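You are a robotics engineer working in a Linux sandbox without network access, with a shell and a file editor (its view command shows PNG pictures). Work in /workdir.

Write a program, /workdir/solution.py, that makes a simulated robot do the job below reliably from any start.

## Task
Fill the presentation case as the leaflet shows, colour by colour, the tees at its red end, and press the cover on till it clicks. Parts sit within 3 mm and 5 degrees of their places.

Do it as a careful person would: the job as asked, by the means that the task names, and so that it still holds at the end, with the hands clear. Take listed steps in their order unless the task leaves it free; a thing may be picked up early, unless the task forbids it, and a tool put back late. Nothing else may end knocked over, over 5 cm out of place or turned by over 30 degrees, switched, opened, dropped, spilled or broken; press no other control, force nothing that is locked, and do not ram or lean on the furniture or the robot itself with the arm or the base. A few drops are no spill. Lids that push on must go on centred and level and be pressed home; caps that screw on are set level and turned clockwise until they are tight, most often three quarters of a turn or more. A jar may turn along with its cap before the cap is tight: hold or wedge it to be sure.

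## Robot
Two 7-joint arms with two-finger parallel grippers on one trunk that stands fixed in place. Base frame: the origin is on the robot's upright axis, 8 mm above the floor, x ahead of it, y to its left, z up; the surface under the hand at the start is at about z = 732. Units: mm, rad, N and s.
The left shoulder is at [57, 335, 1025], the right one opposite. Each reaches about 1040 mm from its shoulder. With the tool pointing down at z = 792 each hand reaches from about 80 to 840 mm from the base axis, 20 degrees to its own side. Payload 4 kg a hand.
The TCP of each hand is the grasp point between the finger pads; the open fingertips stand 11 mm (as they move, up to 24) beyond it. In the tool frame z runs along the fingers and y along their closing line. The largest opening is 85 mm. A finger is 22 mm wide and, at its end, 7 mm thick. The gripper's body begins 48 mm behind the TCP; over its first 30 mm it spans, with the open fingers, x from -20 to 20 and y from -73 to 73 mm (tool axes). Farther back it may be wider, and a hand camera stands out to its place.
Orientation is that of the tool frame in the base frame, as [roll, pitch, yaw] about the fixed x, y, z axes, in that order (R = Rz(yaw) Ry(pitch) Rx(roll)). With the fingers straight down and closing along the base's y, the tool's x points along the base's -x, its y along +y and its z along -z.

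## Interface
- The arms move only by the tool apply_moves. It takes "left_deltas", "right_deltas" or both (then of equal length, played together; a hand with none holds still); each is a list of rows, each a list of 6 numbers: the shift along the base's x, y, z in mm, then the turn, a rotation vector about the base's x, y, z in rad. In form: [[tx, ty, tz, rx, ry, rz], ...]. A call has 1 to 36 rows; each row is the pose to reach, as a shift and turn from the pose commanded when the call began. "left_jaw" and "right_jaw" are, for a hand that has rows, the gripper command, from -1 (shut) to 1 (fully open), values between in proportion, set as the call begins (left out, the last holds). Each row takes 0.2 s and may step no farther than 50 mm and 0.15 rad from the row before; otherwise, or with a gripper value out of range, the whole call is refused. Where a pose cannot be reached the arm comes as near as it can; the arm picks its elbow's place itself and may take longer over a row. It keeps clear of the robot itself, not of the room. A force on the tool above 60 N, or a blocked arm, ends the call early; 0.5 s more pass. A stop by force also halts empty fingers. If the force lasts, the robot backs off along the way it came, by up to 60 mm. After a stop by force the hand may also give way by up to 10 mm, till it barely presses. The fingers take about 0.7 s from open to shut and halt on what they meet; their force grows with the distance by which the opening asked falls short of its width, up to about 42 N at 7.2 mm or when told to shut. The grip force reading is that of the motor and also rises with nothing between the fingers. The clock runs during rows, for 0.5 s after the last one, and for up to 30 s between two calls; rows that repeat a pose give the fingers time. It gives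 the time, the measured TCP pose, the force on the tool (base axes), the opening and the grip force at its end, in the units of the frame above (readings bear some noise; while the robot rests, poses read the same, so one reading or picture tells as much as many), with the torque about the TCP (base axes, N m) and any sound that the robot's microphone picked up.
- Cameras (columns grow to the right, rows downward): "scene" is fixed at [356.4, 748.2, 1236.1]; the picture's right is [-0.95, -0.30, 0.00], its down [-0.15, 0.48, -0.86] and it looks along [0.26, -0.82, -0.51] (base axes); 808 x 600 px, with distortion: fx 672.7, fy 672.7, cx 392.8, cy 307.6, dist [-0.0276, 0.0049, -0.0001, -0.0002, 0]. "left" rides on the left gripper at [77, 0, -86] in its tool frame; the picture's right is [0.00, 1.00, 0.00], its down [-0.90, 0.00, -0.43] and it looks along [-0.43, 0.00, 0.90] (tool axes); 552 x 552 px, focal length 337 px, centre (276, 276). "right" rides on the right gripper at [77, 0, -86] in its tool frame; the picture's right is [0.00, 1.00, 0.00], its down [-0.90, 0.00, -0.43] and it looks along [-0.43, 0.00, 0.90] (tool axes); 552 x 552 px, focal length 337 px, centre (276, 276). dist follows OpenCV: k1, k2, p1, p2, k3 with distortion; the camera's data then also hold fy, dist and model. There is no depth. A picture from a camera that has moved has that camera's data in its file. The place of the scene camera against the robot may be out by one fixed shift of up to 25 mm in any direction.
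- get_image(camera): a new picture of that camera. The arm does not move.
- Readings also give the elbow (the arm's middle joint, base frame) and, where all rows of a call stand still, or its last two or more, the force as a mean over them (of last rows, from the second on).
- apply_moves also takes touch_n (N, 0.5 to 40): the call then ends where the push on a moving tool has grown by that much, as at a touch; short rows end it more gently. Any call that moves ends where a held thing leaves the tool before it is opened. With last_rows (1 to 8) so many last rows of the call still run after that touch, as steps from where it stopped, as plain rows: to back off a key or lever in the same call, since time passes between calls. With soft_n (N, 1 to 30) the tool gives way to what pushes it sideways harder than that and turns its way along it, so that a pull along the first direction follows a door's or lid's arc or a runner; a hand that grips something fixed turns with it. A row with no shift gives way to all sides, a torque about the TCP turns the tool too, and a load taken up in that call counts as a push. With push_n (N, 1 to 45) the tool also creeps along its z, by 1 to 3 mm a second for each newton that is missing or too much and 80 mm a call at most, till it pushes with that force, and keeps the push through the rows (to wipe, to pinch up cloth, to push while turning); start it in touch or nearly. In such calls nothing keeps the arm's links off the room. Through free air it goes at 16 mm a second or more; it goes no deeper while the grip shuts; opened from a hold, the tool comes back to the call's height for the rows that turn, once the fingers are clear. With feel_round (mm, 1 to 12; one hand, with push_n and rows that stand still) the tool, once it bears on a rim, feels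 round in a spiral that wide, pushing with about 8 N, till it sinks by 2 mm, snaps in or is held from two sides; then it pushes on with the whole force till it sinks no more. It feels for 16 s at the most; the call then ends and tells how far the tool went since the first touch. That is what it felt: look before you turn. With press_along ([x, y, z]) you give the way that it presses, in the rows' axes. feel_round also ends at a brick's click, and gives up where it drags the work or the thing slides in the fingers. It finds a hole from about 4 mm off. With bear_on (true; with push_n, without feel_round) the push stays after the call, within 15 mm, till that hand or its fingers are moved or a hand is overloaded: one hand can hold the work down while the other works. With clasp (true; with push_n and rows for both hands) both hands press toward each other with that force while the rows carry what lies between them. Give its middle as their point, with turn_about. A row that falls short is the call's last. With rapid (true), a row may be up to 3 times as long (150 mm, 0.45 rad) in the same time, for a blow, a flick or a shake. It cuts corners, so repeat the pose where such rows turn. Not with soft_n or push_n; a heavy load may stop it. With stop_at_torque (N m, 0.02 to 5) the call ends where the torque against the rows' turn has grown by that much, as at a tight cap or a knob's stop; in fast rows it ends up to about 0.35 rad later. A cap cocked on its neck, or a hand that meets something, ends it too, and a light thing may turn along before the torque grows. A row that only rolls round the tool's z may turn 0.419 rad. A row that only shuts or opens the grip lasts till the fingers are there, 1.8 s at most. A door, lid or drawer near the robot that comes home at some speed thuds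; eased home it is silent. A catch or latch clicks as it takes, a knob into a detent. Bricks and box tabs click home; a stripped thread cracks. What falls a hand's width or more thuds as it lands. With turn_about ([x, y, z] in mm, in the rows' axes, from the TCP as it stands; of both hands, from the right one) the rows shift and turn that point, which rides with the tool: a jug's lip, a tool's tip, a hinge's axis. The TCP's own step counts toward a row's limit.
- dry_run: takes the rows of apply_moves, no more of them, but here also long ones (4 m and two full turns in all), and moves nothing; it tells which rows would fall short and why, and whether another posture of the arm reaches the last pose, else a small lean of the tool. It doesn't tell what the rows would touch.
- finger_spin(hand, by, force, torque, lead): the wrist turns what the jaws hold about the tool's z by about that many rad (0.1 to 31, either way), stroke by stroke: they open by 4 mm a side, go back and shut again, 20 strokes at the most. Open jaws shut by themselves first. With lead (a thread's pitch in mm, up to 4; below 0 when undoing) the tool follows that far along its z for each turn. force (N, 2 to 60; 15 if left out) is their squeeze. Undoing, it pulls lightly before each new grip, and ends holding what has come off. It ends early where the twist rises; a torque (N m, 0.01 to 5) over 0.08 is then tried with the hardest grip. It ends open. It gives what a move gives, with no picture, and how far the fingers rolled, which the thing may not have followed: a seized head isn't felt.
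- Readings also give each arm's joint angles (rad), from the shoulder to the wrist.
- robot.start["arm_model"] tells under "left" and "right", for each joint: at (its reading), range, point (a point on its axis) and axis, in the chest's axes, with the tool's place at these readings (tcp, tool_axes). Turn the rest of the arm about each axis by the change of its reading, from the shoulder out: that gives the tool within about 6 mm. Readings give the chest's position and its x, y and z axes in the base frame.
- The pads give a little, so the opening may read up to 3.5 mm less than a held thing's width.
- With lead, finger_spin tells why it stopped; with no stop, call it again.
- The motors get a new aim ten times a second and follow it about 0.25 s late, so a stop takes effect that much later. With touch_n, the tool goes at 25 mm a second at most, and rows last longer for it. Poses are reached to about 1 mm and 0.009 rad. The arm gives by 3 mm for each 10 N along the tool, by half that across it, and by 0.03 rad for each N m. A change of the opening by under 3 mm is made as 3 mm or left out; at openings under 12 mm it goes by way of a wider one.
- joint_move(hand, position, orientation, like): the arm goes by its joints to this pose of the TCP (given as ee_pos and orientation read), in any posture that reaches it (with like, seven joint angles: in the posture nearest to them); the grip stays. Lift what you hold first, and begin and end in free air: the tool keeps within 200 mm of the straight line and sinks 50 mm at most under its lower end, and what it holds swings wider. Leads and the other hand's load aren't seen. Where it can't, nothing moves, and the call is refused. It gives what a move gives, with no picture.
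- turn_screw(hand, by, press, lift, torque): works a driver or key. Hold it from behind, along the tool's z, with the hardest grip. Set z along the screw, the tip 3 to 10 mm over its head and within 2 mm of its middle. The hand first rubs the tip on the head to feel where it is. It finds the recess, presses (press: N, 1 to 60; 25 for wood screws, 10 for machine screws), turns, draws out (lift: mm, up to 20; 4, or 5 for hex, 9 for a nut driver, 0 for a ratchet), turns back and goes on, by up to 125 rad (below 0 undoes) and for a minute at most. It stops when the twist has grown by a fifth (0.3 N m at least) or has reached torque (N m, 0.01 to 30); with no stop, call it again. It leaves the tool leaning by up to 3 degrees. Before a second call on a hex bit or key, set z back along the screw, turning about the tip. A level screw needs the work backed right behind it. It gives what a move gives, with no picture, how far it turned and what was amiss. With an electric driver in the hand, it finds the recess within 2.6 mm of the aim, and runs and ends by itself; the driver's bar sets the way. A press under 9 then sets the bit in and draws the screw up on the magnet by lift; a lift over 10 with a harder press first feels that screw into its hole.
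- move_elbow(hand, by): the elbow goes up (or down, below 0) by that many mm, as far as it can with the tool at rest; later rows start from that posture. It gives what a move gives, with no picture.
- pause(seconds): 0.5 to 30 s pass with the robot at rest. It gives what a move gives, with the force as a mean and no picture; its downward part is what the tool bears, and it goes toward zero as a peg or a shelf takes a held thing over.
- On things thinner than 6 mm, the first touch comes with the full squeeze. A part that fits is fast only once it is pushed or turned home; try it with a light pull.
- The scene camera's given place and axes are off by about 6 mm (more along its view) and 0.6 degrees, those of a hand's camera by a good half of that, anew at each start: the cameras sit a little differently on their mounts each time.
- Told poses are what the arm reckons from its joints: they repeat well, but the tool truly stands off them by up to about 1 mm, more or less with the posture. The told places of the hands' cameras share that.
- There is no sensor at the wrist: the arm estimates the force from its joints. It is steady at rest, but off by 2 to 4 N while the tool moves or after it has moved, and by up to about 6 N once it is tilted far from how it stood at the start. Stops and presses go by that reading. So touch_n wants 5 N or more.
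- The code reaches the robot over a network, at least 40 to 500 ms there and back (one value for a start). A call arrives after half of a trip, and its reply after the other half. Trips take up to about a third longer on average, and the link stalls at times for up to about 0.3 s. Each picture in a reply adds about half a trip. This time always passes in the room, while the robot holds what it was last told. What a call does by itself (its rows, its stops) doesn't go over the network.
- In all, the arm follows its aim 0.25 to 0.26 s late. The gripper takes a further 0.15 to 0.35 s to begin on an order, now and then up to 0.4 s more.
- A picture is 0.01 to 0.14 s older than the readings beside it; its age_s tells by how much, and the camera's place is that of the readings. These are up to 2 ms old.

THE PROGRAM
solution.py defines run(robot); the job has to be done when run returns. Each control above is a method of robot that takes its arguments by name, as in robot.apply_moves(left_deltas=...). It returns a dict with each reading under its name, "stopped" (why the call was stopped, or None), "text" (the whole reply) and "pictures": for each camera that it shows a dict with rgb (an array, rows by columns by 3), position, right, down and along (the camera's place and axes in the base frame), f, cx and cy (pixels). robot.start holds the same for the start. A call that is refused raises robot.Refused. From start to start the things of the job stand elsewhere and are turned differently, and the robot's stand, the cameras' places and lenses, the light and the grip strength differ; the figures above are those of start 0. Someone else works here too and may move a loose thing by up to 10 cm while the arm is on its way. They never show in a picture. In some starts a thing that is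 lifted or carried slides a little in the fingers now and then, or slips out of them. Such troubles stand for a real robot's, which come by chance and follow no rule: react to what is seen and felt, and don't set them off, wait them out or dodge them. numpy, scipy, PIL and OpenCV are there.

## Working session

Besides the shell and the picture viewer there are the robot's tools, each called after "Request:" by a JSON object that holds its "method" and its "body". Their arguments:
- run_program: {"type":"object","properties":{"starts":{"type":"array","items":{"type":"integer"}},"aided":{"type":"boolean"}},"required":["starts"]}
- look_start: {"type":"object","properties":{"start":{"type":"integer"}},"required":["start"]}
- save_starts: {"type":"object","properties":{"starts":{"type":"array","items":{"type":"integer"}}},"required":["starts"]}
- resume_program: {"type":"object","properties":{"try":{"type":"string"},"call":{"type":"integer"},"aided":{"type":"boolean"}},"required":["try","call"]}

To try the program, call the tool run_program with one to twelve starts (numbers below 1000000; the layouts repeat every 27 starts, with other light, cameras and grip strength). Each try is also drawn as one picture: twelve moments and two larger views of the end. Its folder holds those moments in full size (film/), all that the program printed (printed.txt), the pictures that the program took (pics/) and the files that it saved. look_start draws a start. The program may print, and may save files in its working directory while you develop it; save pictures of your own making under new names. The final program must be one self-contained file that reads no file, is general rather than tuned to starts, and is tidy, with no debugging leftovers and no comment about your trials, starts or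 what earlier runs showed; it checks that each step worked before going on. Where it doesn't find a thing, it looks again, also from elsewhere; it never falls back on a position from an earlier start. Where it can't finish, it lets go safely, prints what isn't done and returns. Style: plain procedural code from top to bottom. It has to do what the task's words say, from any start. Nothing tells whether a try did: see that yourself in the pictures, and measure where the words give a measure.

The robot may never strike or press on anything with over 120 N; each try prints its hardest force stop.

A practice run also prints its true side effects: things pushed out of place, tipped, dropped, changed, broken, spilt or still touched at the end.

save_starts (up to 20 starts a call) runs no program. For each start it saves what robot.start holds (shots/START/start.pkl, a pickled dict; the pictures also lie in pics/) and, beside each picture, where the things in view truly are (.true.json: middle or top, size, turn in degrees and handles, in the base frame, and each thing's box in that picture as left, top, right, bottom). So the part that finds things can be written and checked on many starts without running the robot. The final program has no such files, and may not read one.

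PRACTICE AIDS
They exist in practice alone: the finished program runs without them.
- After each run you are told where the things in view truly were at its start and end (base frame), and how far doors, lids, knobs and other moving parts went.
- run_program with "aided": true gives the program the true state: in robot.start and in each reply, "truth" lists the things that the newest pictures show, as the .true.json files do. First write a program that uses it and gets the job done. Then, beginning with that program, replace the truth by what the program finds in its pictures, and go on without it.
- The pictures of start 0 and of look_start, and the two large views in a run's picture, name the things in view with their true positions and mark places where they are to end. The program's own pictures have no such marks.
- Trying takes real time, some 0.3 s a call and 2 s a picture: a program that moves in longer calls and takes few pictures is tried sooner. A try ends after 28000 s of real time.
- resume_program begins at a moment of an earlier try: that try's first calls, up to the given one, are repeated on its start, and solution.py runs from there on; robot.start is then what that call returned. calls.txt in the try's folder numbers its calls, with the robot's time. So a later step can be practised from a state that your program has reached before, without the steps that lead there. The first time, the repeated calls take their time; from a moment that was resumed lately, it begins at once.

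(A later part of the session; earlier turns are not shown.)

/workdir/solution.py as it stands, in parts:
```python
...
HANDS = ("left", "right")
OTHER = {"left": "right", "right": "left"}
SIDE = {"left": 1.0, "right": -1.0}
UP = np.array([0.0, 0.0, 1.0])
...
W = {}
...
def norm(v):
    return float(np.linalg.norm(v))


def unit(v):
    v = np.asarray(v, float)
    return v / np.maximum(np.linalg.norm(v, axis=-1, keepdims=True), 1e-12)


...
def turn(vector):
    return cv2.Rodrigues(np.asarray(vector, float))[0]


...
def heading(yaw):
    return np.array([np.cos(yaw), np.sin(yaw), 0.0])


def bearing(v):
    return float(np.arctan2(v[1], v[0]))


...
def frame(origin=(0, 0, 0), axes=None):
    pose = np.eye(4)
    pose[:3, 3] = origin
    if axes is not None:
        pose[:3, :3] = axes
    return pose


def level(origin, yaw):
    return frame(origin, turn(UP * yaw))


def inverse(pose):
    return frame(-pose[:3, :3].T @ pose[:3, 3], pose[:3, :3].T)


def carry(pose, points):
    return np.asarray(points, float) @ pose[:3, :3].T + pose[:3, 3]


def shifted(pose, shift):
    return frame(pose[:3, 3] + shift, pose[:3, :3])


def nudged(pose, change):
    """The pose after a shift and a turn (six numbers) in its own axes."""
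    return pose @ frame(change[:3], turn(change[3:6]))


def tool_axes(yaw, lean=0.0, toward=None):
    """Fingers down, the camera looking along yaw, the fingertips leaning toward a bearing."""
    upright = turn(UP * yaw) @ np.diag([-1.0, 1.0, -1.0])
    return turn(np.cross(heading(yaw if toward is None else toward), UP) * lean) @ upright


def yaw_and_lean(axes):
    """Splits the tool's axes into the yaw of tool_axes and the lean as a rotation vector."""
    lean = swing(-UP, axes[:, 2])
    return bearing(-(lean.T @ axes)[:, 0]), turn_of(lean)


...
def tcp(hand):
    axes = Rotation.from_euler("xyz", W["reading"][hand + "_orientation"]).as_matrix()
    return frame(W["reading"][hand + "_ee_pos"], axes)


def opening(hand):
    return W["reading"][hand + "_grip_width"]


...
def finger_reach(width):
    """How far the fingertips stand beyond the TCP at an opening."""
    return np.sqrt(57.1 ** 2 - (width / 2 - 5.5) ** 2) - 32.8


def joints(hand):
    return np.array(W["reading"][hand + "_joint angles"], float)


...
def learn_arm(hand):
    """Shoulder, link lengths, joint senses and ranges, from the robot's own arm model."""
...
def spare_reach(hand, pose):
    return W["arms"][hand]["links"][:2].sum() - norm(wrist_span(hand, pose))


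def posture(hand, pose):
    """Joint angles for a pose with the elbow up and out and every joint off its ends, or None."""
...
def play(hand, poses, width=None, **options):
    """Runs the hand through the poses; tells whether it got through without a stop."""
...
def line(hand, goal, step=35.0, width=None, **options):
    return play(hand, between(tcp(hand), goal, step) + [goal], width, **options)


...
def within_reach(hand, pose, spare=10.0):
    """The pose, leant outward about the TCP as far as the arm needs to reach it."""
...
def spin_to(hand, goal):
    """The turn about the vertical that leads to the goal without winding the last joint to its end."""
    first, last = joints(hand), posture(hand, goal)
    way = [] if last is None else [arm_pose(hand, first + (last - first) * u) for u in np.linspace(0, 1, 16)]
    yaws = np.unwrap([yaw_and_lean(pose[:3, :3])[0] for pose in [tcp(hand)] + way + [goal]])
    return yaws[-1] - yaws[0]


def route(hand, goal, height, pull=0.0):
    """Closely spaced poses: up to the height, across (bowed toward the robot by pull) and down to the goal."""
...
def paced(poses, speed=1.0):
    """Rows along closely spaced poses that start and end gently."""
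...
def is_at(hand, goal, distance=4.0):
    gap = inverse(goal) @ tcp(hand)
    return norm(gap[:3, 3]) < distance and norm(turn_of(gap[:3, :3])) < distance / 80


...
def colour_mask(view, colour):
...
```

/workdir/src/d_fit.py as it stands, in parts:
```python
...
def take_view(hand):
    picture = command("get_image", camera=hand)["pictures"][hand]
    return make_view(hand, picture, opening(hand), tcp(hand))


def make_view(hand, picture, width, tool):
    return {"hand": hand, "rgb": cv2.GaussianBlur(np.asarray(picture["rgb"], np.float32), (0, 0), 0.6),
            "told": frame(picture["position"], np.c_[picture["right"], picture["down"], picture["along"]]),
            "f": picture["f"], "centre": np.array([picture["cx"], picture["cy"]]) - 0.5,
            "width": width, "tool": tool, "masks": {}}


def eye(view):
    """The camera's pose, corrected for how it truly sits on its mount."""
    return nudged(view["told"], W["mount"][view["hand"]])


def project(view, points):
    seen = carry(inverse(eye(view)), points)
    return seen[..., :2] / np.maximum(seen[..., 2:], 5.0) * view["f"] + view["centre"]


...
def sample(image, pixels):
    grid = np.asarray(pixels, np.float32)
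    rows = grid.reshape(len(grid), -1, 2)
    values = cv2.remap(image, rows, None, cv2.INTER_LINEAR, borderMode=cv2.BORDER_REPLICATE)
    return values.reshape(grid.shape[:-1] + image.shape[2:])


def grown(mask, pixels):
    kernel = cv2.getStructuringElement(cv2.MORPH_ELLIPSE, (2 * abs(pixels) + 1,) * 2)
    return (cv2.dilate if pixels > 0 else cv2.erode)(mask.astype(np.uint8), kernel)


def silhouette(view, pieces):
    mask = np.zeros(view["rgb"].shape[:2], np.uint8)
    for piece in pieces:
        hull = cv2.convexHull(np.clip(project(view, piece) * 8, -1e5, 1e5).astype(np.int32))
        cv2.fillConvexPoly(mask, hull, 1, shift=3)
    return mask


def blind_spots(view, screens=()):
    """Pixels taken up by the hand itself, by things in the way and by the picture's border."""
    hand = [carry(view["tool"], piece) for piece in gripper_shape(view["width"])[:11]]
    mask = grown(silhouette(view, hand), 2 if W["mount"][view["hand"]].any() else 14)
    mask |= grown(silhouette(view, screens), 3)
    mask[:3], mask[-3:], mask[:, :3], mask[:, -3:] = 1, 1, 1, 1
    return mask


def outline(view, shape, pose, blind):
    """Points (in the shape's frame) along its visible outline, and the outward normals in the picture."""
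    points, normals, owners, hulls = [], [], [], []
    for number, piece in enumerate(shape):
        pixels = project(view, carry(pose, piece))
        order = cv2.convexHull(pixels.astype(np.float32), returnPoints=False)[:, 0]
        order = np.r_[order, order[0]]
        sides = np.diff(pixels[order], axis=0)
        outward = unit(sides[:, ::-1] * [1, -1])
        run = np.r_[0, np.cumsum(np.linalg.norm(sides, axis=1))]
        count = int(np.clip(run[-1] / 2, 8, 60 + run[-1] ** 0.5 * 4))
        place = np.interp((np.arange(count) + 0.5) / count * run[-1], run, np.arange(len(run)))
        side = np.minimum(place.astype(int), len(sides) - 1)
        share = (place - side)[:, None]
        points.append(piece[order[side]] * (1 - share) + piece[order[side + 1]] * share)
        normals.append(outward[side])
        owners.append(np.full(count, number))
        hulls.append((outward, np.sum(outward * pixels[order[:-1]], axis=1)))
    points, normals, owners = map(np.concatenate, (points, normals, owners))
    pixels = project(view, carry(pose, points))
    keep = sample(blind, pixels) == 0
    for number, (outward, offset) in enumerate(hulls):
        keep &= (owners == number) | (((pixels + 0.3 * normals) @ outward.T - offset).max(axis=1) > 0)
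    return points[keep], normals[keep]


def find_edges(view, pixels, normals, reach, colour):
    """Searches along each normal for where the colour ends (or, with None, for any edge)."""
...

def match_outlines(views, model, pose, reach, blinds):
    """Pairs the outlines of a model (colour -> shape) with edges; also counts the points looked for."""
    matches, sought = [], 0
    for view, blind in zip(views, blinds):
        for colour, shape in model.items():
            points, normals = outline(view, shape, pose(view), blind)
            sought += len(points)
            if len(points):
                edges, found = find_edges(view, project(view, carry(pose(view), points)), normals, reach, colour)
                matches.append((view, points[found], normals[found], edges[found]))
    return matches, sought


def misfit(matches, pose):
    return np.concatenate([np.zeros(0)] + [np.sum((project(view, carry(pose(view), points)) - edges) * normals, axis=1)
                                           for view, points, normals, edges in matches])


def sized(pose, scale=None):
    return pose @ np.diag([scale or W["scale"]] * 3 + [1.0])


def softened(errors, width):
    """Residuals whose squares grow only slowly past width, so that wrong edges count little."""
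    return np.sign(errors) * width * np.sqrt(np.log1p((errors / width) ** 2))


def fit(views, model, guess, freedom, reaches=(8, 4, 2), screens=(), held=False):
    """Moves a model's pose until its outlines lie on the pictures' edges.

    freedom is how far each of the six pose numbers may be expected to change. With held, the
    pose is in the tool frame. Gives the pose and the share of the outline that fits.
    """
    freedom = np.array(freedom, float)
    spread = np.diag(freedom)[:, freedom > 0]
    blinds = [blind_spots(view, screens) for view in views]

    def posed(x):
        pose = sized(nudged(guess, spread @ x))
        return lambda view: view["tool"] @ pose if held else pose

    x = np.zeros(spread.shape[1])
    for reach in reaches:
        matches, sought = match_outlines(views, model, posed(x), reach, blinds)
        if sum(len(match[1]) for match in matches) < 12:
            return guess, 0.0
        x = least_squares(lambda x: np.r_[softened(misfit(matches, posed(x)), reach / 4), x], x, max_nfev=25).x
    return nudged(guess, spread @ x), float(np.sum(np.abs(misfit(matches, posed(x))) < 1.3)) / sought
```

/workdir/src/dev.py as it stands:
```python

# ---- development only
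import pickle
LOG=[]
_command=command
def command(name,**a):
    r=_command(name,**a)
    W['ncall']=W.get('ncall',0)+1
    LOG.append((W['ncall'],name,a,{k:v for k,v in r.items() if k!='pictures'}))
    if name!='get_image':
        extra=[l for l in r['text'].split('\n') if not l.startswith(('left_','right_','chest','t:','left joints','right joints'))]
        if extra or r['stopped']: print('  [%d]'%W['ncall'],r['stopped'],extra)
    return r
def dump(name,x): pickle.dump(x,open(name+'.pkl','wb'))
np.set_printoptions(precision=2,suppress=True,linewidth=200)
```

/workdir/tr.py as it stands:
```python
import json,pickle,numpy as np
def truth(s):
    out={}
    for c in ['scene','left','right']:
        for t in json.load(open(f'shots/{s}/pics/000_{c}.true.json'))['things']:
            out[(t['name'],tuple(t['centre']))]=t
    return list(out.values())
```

```bash
cd /workdir; cat runs/008*/printed.txt | tr -s ' '
```

```text
[0. 0. 0.] 0.0 0 err [-0.1 0. -0.1] [0. 0. 0.] cam [ 76.48 0.46 -85.55] obj [ 0.36 0.01 -0.47] 0.7
[0.3 0. 0. ] 0.0 0 err [-0.4 0. -0.1] [0. 0. 0.] cam [ 76.48 0.46 -85.55] obj [ 0.37 0.04 -0.5 ] 0.7
[0.3 0. 0. ] 0.0 0 err [ 0.5 0.5 -0.3] [-1. 1.8 0. ] cam [ 77.05 0.56 -85.8 ] obj [ 0.21 0.11 -0.26] 0.8
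[0.3 0. 0. ] 0.0 0 err [ 0.1 0.4 -0.4] [0. 0. 0.] cam [ 76.74 0.6 -86.05] obj [ 0.26 0.14 -0.27] 0.8
[-0.3 0. 0. ] 0.0 0 err [ 0.4 0.5 -0.4] [0. 0. 0.] cam [ 76.79 0.51 -86.05] obj [ 0.25 0.12 -0.27] 0.7
[-0.3 0. 0. ] 0.0 0 err [ 0.7 0.5 -0.4] [0. 0. 0.] cam [ 76.79 0.51 -86.05] obj [ 0.25 0.12 -0.26] 0.8
[0. 0.5 0. ] 0.0 0 err [ 0.1 1. -0.1] [-1. 1.8 0. ] cam [ 76.47 0.36 -85.4 ] obj [ 0.44 0.17 -0.52] 1.0
[ 0. -0.5 0. ] 0.0 0 err [-0.4 0.2 0. ] [ 1.8 1. -0. ] cam [ 76.48 0.63 -85.65] obj [ 0.42 0.3 -0.33] 0.9
[0. 0. 0.] 0.0 3 err [-0.3 0.3 0. ] [0. 0. 0.] cam [ 76.61 0.42 -85.65] obj [ 0.37 0.2 -0.33] 0.8
[0. 0. 0.] 2.0 0 err [-0.3 0.3 0. ] [-0. -0. -2.] cam [ 76.61 0.42 -85.65] obj [ 0.37 0.23 -0.33] 0.9
[0. 0. 0.] 2.0 0 err [-0.3 0.1 0. ] [9. 2.7 4. ] cam [ 76.66 0.57 -85.5 ] obj [ 0.1 0.25 -0.59] 0.6
[0. 0. 0.] 2.0 0 err [-0.3 0.2 0. ] [9. 2.7 2. ] cam [ 76.8 0.53 -85.5 ] obj [ 0.04 0.19 -0.57] 0.7
[0. 0. 0.] -2.0 0 err [-0.3 0.2 0. ] [9. 2.7 4. ] cam [ 76.8 0.53 -85.5 ] obj [ 0.05 0.19 -0.55] 0.7
[0. 0. 0.] -2.0 0 err [-0.3 0.2 0. ] [9. 2.7 6. ] cam [ 76.8 0.53 -85.5 ] obj [ 0.04 0.19 -0.57] 0.6
[ 0. 0. -5.] 0.0 0 err [-0.2 1.2 -0.2] [8.9 4.9 5. ] cam [ 76.97 0.54 -85.64] obj [ 0.12 0.25 -0.52] 1.0
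[0. 0. 0.] 0.0 0 err [-0.1 1.1 0. ] [8. 4.4 6. ] cam [ 76.97 0.53 -85.64] obj [ 0.15 0.25 -0.44] 0.9
[ 0. 0. -5.] 0.0 0 err [0. 0.6 0.1] [9.8 5.4 5. ] cam [ 76.75 0.62 -85.54] obj [ 0.33 0.26 -0.43] 0.5
[ 0. 0. -5.] 0.0 3 err [ 0.1 0.7 -0.2] [8. 4.4 6. ] cam [ 76.61 0.56 -85.65] obj [ 0.23 0.26 -0.43] 0.7
[ 0. 0. 30.] 0.0 1 err [-0.1 0.8 0.4] [9. 2.7 6. ] cam [ 76.54 0.39 -85.5 ] obj [ 0.39 0.21 -0.36] 0.5
[0. 0. 0.] 0.0 0 err [-0.3 0.7 -0.1] [8. 4.4 6. ] cam [ 76.57 0.43 -85.55] obj [ 0.38 0.23 -0.38] 0.5
[20. 0. 0.] 0.0 1 err [-0.2 0.5 -0.5] [8.9 4.9 5. ] cam [ 76.57 0.43 -85.45] obj [ 0.39 0.04 -0.56] 0.7
[ 0. 20. 0.] 0.0 1 err [-0.2 0.4 -0.1] [8. 4.4 7. ] cam [ 76.87 0.78 -85.34] obj [ 0.12 0.2 -0.52] 0.8
[0. 0. 0.] 0.0 0 err [-0.1 0.2 -0.1] [8. 4.4 7. ] cam [ 76.91 0.92 -85.34] obj [ 0.08 0.25 -0.49] 0.8
[ 0. -20. 0.] 0.0 4 err [-0.1 0.3 0.1] [8. 4.4 7. ] cam [ 76.92 0.7 -85.54] obj [ 0.31 0.18 -0.35] 0.7
[ 0. 0. -20.] 0.0 0 err [-0.7 0. -0.6] [8.9 4.9 7. ] cam [ 76.56 0.81 -85.94] obj [ 0.49 0.21 -0.24] 0.6
[ 0. 0. -5.] 0.0 0 err [0.1 0.7 0. ] [8.9 4.9 7. ] cam [ 76.65 0.86 -85.74] obj [ 0.32 0.34 -0.33] 1.2
```

```bash
cd /workdir; cat > src/c_shapes.py <<'E'

# ------------------------------------------------------------------ shapes
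# A shape is a list of convex pieces, each a cloud of corner points, at nominal size.
# The whole set is scaled by one factor, which is measured on the insert.

def box(x0, x1, y0, y1, z0, z1):
    return np.array(list(itertools.product((x0, x1), (y0, y1), (z0, z1))), float)


def slab(length, width, z0, z1, x=0.0, y=0.0):
    return box(x - length / 2, x + length / 2, y - width / 2, y + width / 2, z0, z1)


def ring(radius, x=0.0, y=0.0, z=0.0, count=20):
    angles = np.arange(count) * 2 * np.pi / count
    return np.c_[x + radius * np.cos(angles), y + radius * np.sin(angles), np.full(count, z)]


def lathe(profile, y=0.0):
    """A turned shape about z, from (height, radius) pairs."""
    return [np.r_[ring(r0, 0.0, y, z0), ring(r1, 0.0, y, z1)]
            for (z0, r0), (z1, r1) in zip(profile, profile[1:]) if z1 > z0]


# Case, cover and tee block have their origin under their middle, with x along their length.
# The case's x points to its red end.
FLOOR, RIM = 8.0, 30.0
CASE = [slab(245, 141, 0, FLOOR), slab(229.5, 125.5, FLOOR, RIM - 0.3)]
RED_WALL = box(108, 115, -63, 63, FLOOR, RIM)
COVER, HANDLE = slab(239, 135, 0, 73), slab(54, 12.5, 73, 90.5)
BLOCK_TOP, BLOCK_END_HOLE = 24.0, 88.0
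BLOCK = slab(225, 44, 0, BLOCK_TOP)

# The insert's origin is the middle of its top; x points to the tee end.
INSERT, TAB = slab(214, 110, FLOOR - RIM, 0), slab(11, 28, 0, 20, 56, -8)
POCKETS = [(x, y) for y in (27, -27) for x in (-78, -28, 22)]
SOCKETS = {"repairer": (56, 38), "pink tee": (84, 39), "yellow tee": (84, 13),
           "blue tee": (84, -13), "red tee": (84, -39)}
INSERT_MARKS = ([ring(16.2, x, y, count=36) for x, y in POCKETS] + [ring(2.45, 56, y) for y in (31, 45)]
                + [ring(2.9, 84, y) for y in (-39, -13, 13, 39)]
                + [slab(10.9, 12.8, 0.2, 0.2, 99, y) for y in (-39, -13, 13, 39)])

# Tees and repairer have their origin at the shoulder, with z up to the head.
SPIKE, BALL = 20.0, 21.35
HEADS = {"repairer": 34.0, "pink tee": 36.0, "yellow tee": 30.0, "blue tee": 24.0, "red tee": 18.0}
TEES = [name for name in HEADS if name != "repairer"]
REPAIRER = [slab(6, 21.5, 0, 33.7)] + [piece for y in (-7, 7) for piece in lathe([(-SPIKE, 0.7), (-13, 2), (0, 2)], y)]

# The leaflet's origin is the middle of its foot; z runs up its sloping face.
LEAFLET = box(0, 60, -200, 200, 0, 315)

# What the cameras look for: per thing, the shapes that show in each colour (None: any edge).
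MODELS = {"insert": {None: INSERT_MARKS}, "case": {"wood": CASE, "red": [RED_WALL]},
          "cover": {"wood": [HANDLE], None: [COVER]}, "block": {"wood": [BLOCK]}, "repairer": {None: REPAIRER}}
MODELS.update({name: {name.split()[0]: lathe([(-SPIKE, 0.6), (-13, 2.5), (0, 2.5), (0, 6), (2, 6), (6, 4.5),
                                              (HEADS[name] - 10, 4.5), (HEADS[name] - 6, 5.8), (HEADS[name], 6.05)])}
               for name in TEES})

# What stands in the way of hands and cameras: per kind, boxes and the radius of their edges.
SOLIDS = {"insert": ([INSERT, TAB], 0), "case": (CASE, 0), "cover": ([COVER, HANDLE], 0), "block": ([BLOCK], 0),
          "repairer": ([slab(7, 22, -SPIKE, 34)], 2), "leaflet": ([LEAFLET], 0),
          "ball": ([slab(2 * BALL, 2 * BALL, -BALL, BALL)], BALL)}
SOLIDS.update({name: ([slab(12, 12, -SPIKE + 4, HEADS[name])], 4) for name in TEES})


def kind(name):
    return "ball" if "ball" in name else name


def sized(pose, scale=None):
    return pose @ np.diag([scale or W["scale"]] * 3 + [1.0])


def pieces_of(name, pose):
    return [carry(sized(pose), piece) for piece in SOLIDS[kind(name)][0]]


def distance_to(names, points):
    """Each point's distance to the nearest of these things; below zero inside one."""
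    nearest = np.full(np.shape(points)[:-1], 500.0)
    for name in names:
        pieces, radius = SOLIDS[kind(name)]
        local = carry(inverse(W["at"][name]), points) / W["scale"]
        for piece in pieces:
            beyond = np.abs(local - piece.mean(axis=0)) - np.ptp(piece, axis=0) / 2 + radius
            distance = np.linalg.norm(np.maximum(beyond, 0), axis=-1) + np.minimum(beyond.max(axis=-1), 0) - radius
            nearest = np.minimum(nearest, distance * W["scale"])
    return nearest


def all_but(*names):
    return [name for name in W["at"] if name not in names]


def gripper_shape(width):
    """The hand as boxes in the tool frame, from the fingertips back; the last four are behind its camera."""
    tip, half = finger_reach(width), width / 2
    finger = [box(-11, 11, half, half + 7.5, tip - 38, tip),
              box(-8, 8, half, half + 13, tip - 38, tip - 7),
              box(-14, 14, half, half + 22, tip - 50, tip - 36),
              box(-20, 20, half, half + 34, tip - 62, tip - 48),
              box(-20, 20, 5, min(half + 56, 73), -80, tip - 60)]
    fingers = [piece * [1, side, 1] for piece in finger for side in (1, -1)]
    return fingers + [box(-20, 20, -20, 20, -80, -48), box(-40, 40, -42, 42, -330, -74),
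                      box(-56, -34, -16, 16, -125, -82), box(62, 104, -16, 16, -116, -76),
                      box(38, 85, -48, 48, -200, -125)]


def gripper_points(width):
    """Points over the hand's surface, closest together on the fingers."""
    points = []
    for number, piece in enumerate(gripper_shape(width)):
        low, high = piece.min(axis=0), piece.max(axis=0)
        counts = ((high - low) / (4.5 if number < 4 else 12 if number < 8 else 25)).astype(int) + 2
        grid = np.stack(np.meshgrid(*map(np.linspace, low, high, counts)), -1).reshape(-1, 3)
        points.append(grid[((grid == low) | (grid == high)).any(axis=1)])
    return np.concatenate(points)

E
python3 - <<'E'
s=open('src/d_fit.py').read()
s=s.replace('''"width": width, "tool": tool, "masks": {}}''','''"width": width, "tool": tool, "masks": {}, "held": dict(W["held"])}''')
a=s.index('def blind_spots'); b=s.index('def outline')
s=s[:a]+'''def blind_spots(view, sought=None):
    """Pixels taken up by the hand itself, by what it holds (unless that is sought) and by the border."""
    hand = [carry(view["tool"], piece) for piece in gripper_shape(view["width"])[:-4]]
    mask = grown(silhouette(view, hand), 2 if W["mount"][view["hand"]].any() else 14)
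    name, grip = view["held"].get(view["hand"], (sought, None))
    if name not in (sought, "cover"):
        mask |= grown(silhouette(view, pieces_of(name, view["tool"] @ grip)), 4)
    mask[:3], mask[-3:], mask[:, :3], mask[:, -3:] = 1, 1, 1, 1
    return mask


def in_sight(view, points, name):
    """Which points of a thing no other thing hides from the camera."""
    steps = 1.5 * 1.3 ** np.arange(17)
    way = points[:, None] + unit(eye(view)[:3, 3] - points)[:, None] * steps[:, None]
    near = [other for other in all_but(name, "cover", "leaflet") if distance_to([other], way[::8]).min() < 40]
    return np.all(distance_to(near, way) > np.minimum(steps * 0.15 - 0.7, 1.5), axis=1)


'''+s[b:]
a=s.index('def match_outlines'); b=s.index('def misfit')
s=s[:a]+'''def match_outlines(views, name, model, pose, reach):
    """Pairs the outlines of a model with edges; also counts the points looked for."""
    matches, sought = [], 0
    for view in views:
        blind = blind_spots(view, name)
        for colour, shape in model.items():
            points, normals = outline(view, shape, pose(view), blind)
            if len(points):
                places = carry(pose(view), points)
                edges, found = find_edges(view, project(view, places), normals, reach, colour)
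                seen = in_sight(view, places, name)
                sought += seen.sum()
                matches.append((view, points[seen & found], normals[seen & found], edges[seen & found]))
    return matches, sought


'''+s[b:]
a=s.index('def sized'); b=s.index('def softened'); s=s[:a]+s[b:]
s=s.replace('def fit(views, model, guess, freedom, reaches=(8, 4, 2), screens=(), held=False):','def fit(views, name, guess, freedom, reaches=(8, 4, 2), model=None, held=False):').replace("Moves a model's pose","Moves a thing's pose")
s=s.replace('    blinds = [blind_spots(view, screens) for view in views]\n','').replace('match_outlines(views, model, posed(x), reach, blinds)','match_outlines(views, name, model or MODELS[name], posed(x), reach)')
open('src/d_fit.py','w').write(s)
E
cat > src/f_move.py <<'E'

# ------------------------------------------------------------------ getting about

def clearance(pose, points, *ignored):
    return float(distance_to(all_but(*ignored), carry(pose, points)).min())


def load_points(hand):
    if hand not in W["held"]:
        return np.zeros((0, 3))
    corners = np.concatenate(pieces_of(*W["held"][hand]))
    return ((corners[:, None] + corners[None]) / 2).reshape(-1, 3)


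def safe_route(hand, goal, width):
    """The lowest route on which the hand and its load keep clear of the table and all known things."""
    points = np.r_[gripper_points(max(width, opening(hand)))[::3], load_points(hand)]

    def room(pose):
        return min(clearance(pose, points), carry(pose, points)[:, 2].min() - W["table"] - 25)

    wanted = min(18.0, room(tcp(hand)) - 2, room(goal) - 2)
    lowest = max(tcp(hand)[2, 3], goal[2, 3])
    if norm((goal - tcp(hand))[:2, 3]) > 120 or abs(spin_to(hand, goal)) > 1.0:
        hang = max(pose[2, 3] - carry(pose, points)[:, 2].min() for pose in (tcp(hand), goal))
        lowest = max(lowest, W["table"] + 105 + hang)
    tried = []
    for rise, pull in ((0, 0), (35, 0), (0, 70), (70, 70), (120, 140)):
        poses = route(hand, goal, lowest + rise, pull)
        tried.append((min(room(pose) for pose in poses[::2]), poses))
        if tried[-1][0] >= wanted:
            break
    return max(tried, key=lambda entry: entry[0])[1]


def unwind(hand, goal):
    """Takes the arm, well above the table, to an easy posture over the goal."""
    height = W["table"] + 260
    line(hand, within_reach(hand, shifted(tcp(hand), UP * max(height - tcp(hand)[2, 3], 0.0))))
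    above = within_reach(hand, shifted(goal, UP * max(height - goal[2, 3], 0.0)), 20.0)
    angles = posture(hand, above)
    try:
        command("joint_move", hand=hand, position=above[:3, 3].tolist(),
                orientation=Rotation.from_matrix(above[:3, :3]).as_euler("xyz").tolist(),
                **({} if angles is None else {"like": angles.tolist()}))
    except W["robot"].Refused as refusal:
        print("No joint move for the", hand, "arm:", refusal)


def travel(hand, goal, width=None, alone=True):
    """Takes a hand through the air to a pose; with alone, the other hand makes way first."""
    if alone:
        park(OTHER[hand])
    W["parked"].discard(hand)
    for attempt in range(3):
        if attempt:
            unwind(hand, goal if attempt == 1 else rest_pose(hand))
        play(hand, paced(safe_route(hand, goal, width or 0.0)), width)
        if is_at(hand, goal):
            return
    raise RuntimeError("the %s hand can't get to %s" % (hand, np.round(goal[:3, 3])))


def rest_pose(hand):
    return frame([400, 500 * SIDE[hand], W["table"] + 270], tool_axes(0.9 * SIDE[hand]))


def park(hand):
    if hand not in W["parked"]:
        upright = frame(rest_pose(hand)[:3, 3], tool_axes(yaw_and_lean(tcp(hand)[:3, :3])[0]))
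        travel(hand, rest_pose(hand) if posture(hand, upright) is None else upright, alone=False)
        W["parked"].add(hand)


def pose_cost(hand, pose, points, ignored, lift):
    """How awkward a pose is that the hand comes down to from lift above; infinite where it won't do."""
    if min(spare_reach(hand, pose), spare_reach(hand, shifted(pose, UP * lift))) < 9:
        return np.inf
    angles = posture(hand, pose)
    if angles is None or posture(hand, shifted(pose, UP * lift)) is None:
        return np.inf
    room = min(clearance(shifted(pose, UP * rise), points, *ignored) for rise in (0, 8))
    if room < 0.3:
        return np.inf
    strain = max(abs(angles[6]) - 2.5, 0) + max(abs(angles[5]) - 1.7, 0) + max(0.3 - abs(angles[5]), 0)
    return 6 / (min(room, 12) + 0.5) - 0.48 + 2 * strain + 0.05 * abs(angles[6] - joints(hand)[6])


def easiest(hand, options, points, ignored=(), lift=0.0):
    """The best of the (cost, pose) options, with its whole cost; the pose is None if none will do."""
    best = (np.inf, None)
    for cost, pose in sorted(options, key=lambda option: option[0]):
        if cost >= best[0]:
            break
        cost += pose_cost(hand, pose, points, ignored, lift)
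        if cost < best[0]:
            best = (cost, pose)
    return best


def look_at(hand, point, distance, yaw=None, lean=0.0, aside=0.0):
    """A view of a point from about that distance, yaw and lean, as near to them as the arm allows."""
    yaw = yaw_and_lean(tcp(hand)[:3, :3])[0] if yaw is None else yaw
    options = []
    for spin, tip, back in itertools.product((0, -0.3, 0.3, -0.7, 0.7, -1.4, 1.4), (0, -0.2, 0.2), (0, 40, 100)):
        offset = frame([0.55 * (distance + back) - 33, aside, -distance - back])
        pose = frame(point, tool_axes(yaw + spin, lean + tip))
        outward = np.cross(heading(bearing(pose[:3, 3] - W["arms"][hand]["shoulder"])), UP)
        for stretch in np.arange(0, 0.8, 0.08):
            leant = frame(point, turn(outward * stretch) @ pose[:3, :3]) @ offset
            if spare_reach(hand, leant) > 12:
                options.append((abs(spin) / 2 + 2 * abs(tip) + back / 50 + 3 * stretch, leant))
                break
    width = None if hand in W["held"] else 85.0
    points = np.r_[gripper_points(85.0)[::3], load_points(hand)]
    pose = easiest(hand, options, np.r_[points, points + [0, 0, 20]])[1]
    if pose is None:
        raise RuntimeError("the %s hand can't look at %s" % (hand, np.round(point)))
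    travel(hand, pose, width)
    return take_view(hand)

E
cat > src/g_find.py <<'E'

# ------------------------------------------------------------------ finding things

AREA = np.array([[150.0, -620.0], [990.0, 600.0]])
FLAT = [8, 8, 0.7, 0, 0, 0.1]


def survey(hand, spots=((400, 230), (690, 230))):
    """Pictures of the hand's half of the table from high up."""
    views = []
    for x, y in spots:
        spot = [x, y * SIDE[hand], W["table"] + 290]
        options = [(abs(yaw), within_reach(hand, frame(spot, tool_axes(yaw * SIDE[hand])), 15.0))
                   for yaw in (0.1, 0.3, 0.6, 0.9)]
        travel(hand, easiest(hand, options, np.zeros((1, 3)))[1], None if hand in W["held"] else 85.0)
        views.append(take_view(hand))
    return views


def grid_at(z, cell, area=AREA):
    x, y = np.meshgrid(*(np.arange(low, high, cell) for low, high in area.T), indexing="ij")
    return np.dstack([x, y, np.full_like(x, z)])


def plan_view(views, colour, grid):
    """A colour as the views show it on a level grid: 1 where it is, -1 where it isn't, 0 where unseen."""
    total, weights = 0.0, 1e-6
    for view in views:
        pixels = np.clip(project(view, grid), -5, 5000)
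        weight = (sample(blind_spots(view), pixels) == 0) * unit(eye(view)[:3, 3] - grid)[..., 2] ** 12
        total += weight * (2 * sample(colour_mask(view, colour).astype(np.float32), pixels) - 1)
        weights += weight
    return (total / weights).astype(np.float32)


def oblongs(views, colour, length, width, height, count=3):
    """The likeliest poses on the table of an oblong patch of colour that lies at a height above it."""
    cell = float(np.clip(width / 10, 2.0, 5.0))
    grid = grid_at(W["table"] + height * W["scale"], cell)
    plan = plan_view(views, colour, grid)
    half, border = np.array([length, width]) * W["scale"] / 2, 4 * cell
    span = int((norm(half) + border) / cell) + 1
    offsets = np.dstack(np.mgrid[-span:span + 1, -span:span + 1]) * cell
    yaws = np.arange(36) * np.pi / 36
    scores = []
    for yaw in yaws:
        beyond = (np.abs(offsets @ turn(UP * yaw)[:2, :2]) - half).max(axis=2)
        inside, around = beyond < 0, (beyond > cell) & (beyond < border)
        kernel = (inside / inside.sum() - around / around.sum()) / 2
        scores.append(cv2.filter2D(plan, -1, kernel.astype(np.float32), borderType=cv2.BORDER_CONSTANT))
    best, best_yaw = np.max(scores, axis=0), yaws[np.argmax(scores, axis=0)]
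    poses = []
    while len(poses) < count and best.max() > 0.4:
        place = np.unravel_index(np.argmax(best), best.shape)
        poses.append(level([*grid[place][:2], W["table"]], best_yaw[place]))
        best[np.linalg.norm(grid - grid[place], axis=2) < length / 2] = 0
    return poses


def best_fit(fits, least):
    pose, share = max(fits, key=lambda entry: entry[1], default=(None, 0.0))
    return pose if share >= least else None


def half_turned(pose):
    return nudged(pose, [0, 0, 0, 0, 0, np.pi])


def fullest_view(views, name, pose):
    """The view that shows most of a thing, and among equals the one most nearly above it."""
    corners = np.concatenate(pieces_of(name, pose)[-1:] if name == "cover" else pieces_of(name, pose))
    points = ((corners[:, None] + corners[None]) / 2).reshape(-1, 3)
    return max(views, key=lambda view: np.mean((sample(blind_spots(view), project(view, points)) == 0)
                                               & in_sight(view, points, name))
               + 0.3 * unit(eye(view)[:3, 3] - pose[:3, 3])[2])


def find_insert(views):
    fits = []
    for pose in oblongs(views, "green", 214, 110, 22, 2):
        pose = shifted(pose, UP * 24 * W["scale"])
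        view = [fullest_view(views, "insert", pose)]
        for shape in ([INSERT], [slab(214, 110, 0, 0)]):
            rough = fit(view, "insert", pose, [15, 15, 15, 0, 0, 0.2], (16, 8, 4), {"green": shape})[0]
            fits += [fit(view, "insert", guess, [8, 8, 8, 0, 0, 0.1], (9, 6, 4, 2))
                     for guess in (rough, half_turned(rough))]
    return best_fit(fits, 0.7)


def calibrate(hand):
    """Finds how the hand's camera sits on its mount, and the insert's pose and size, from seven views."""
    spin = W["arms"][hand]["sense"][6] * np.sign(joints(hand)[6])
    yaw = yaw_and_lean(tcp(hand)[:3, :3])[0]
    matches = []
    for distance, turned, lean, aside in ((170, 0, 0, -70), (130, 0, 0, 80), (80, 0.7, 0.35, 0), (110, 1.4, -0.4, 0),
                                          (110, 1.5, 0, 65), (110, 2.3, 0, -65), (70, 2.3, 0.2, 0)):
        view = look_at(hand, carry(W["at"]["insert"], [15, 0, 0]), distance, yaw + spin * turned, lean, aside)
        pose, share = fit([view], "insert", W["at"]["insert"], [8, 8, 8, 0.02, 0.02, 0.1], (12, 8, 5, 3, 2))
        pose = pose if share > 0.85 else find_insert([view])
        if pose is None or (matches and has_moved(pose, W["at"]["insert"], 14)):
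            raise RuntimeError("the insert is not where it was")
        W["at"]["insert"] = level(pose[:3, 3], bearing(pose[:3, 0]))
        pose = sized(fit([view], "insert", pose, [8, 8, 8, 0.05, 0.05, 0.05], (3, 2))[0])
        matches += match_outlines([view], "insert", MODELS["insert"], lambda _: pose, 2)[0]
    solve_mount(hand, matches)


def has_moved(pose, before, distance):
    return np.linalg.norm(carry(pose, INSERT) - carry(before, INSERT), axis=1).max() > distance


def solve_mount(hand, matches):
    first = not W["mount"][OTHER[hand]].any()
    spread = np.array([3] * 3 + [0.008] * 3 + [20, 20, 20, 0.1, 0.05 if first else 0.0003])

    def insert_pose(x):
        return nudged(W["at"]["insert"], np.r_[x[6:9], 0, 0, x[9]])

    def residuals(x):
        W["mount"][hand] = (x[:11] * spread)[:6]
        pose = sized(insert_pose(x[:11] * spread), W["scale"] + x[10] * spread[10])
        errors = [misfit([match], lambda _: shifted(pose, 0.25 * wobble))
                  for match, wobble in zip(matches, x[11:].reshape(-1, 3))]
        return np.r_[0.4 * softened(np.concatenate(errors), 1.0), x]

    x = least_squares(residuals, np.zeros(11 + 3 * len(matches))).x
    if np.std(residuals(x)[:-len(x)]) > 0.25 or np.abs(x[11:]).max() > 8:
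        W["mount"][hand] = np.zeros(6)
        raise RuntimeError("the views of the insert don't agree")
    W["at"]["insert"] = insert_pose(x[:11] * spread)
    if first:
        W["scale"] += x[10] * spread[10]
        W["table"] = W["at"]["insert"][2, 3] - (RIM - FLOOR) * W["scale"]

E
cat >> src/dev.py <<'E'
VIEWS=[]
_make_view=make_view
def make_view(hand,picture,width,tool):
    v=_make_view(hand,picture,width,tool)
    VIEWS.append(dict(hand=hand,picture=picture,width=width,tool=tool,held=dict(W['held']),call=W.get('ncall'),at={k:p.copy() for k,p in W['at'].items()},truth=LOG[-1][3].get('truth') if LOG else None)); v['n']=len(VIEWS)-1
    return v
def dump_all():
    dump('views',VIEWS);dump('log',LOG);dump('state',{k:W[k] for k in W if k not in('robot','views')})
def init(robot):
    W.update(robot=robot,reading=robot.start,arms={},mount={h:np.zeros(6) for h in HANDS},scale=0.96,table=740.,at={},held={},parked=set()); [learn_arm(h) for h in HANDS]
E
cat > src/x4.py <<'E'
def run(robot):
    init(robot)
    try:
        views=survey('right')+survey('left')
        W['at']['insert']=find_insert(views)
        calibrate('left')
        print(W['scale'],W['table'],W['at']['insert'][:3,3],W['mount']['left']*[1,1,1,1e3,1e3,1e3])
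    finally: dump_all()
E
cat src/[a-g]_*.py src/dev.py src/x4.py > solution.py; cat > t5.py <<'E'
from solution import *
from tr import *
import types,time
for s in range(0,12):
    st=pickle.load(open(f'shots/{s}/start.pkl','rb')); init(types.SimpleNamespace(start=st)); t=time.time()
    P=find_insert([make_view(h,st['pictures'][h],85,tcp(h)) for h in HANDS]); T=[x for x in truth(s) if x['name']=='green insert'][0]
    print(s,None if P is None else (P[:3,3]-T['centre'],round(np.degrees(bearing(P[:3,0]))-T['yaw'],1)),round(time.time()-t,1))
E
python3 t5.py
```

```text
0 (array([-5.59,  0.69,  3.01]), np.float64(-0.7)) 0.4
1 (array([ 0.24,  5.49, 12.32]), np.float64(0.2)) 0.4
2 (array([ 2.95,  4.82, 13.9 ]), np.float64(-0.6)) 0.4
3 (array([-3.34, -0.52, -5.72]), np.float64(0.4)) 0.4
4 (array([ 1.2 ,  3.86, 11.53]), np.float64(-0.0)) 0.4
5 (array([ -0.21,   1.87, -16.31]), np.float64(0.1)) 0.4
6 (array([-4.23, -1.29, 11.98]), np.float64(-0.2)) 0.4
7 (array([-2.11, -1.3 , 15.47]), np.float64(-0.3)) 0.4
8 (array([-1.47, 14.56, 15.18]), np.float64(180.8)) 0.4
9 (array([ -0.22,   0.2 , -13.08]), np.float64(-0.2)) 0.4
10 (array([ 0.66,  5.19, -4.95]), np.float64(0.5)) 0.4
11 (array([10.89, -1.3 , -9.1 ]), np.float64(0.4)) 0.4
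```

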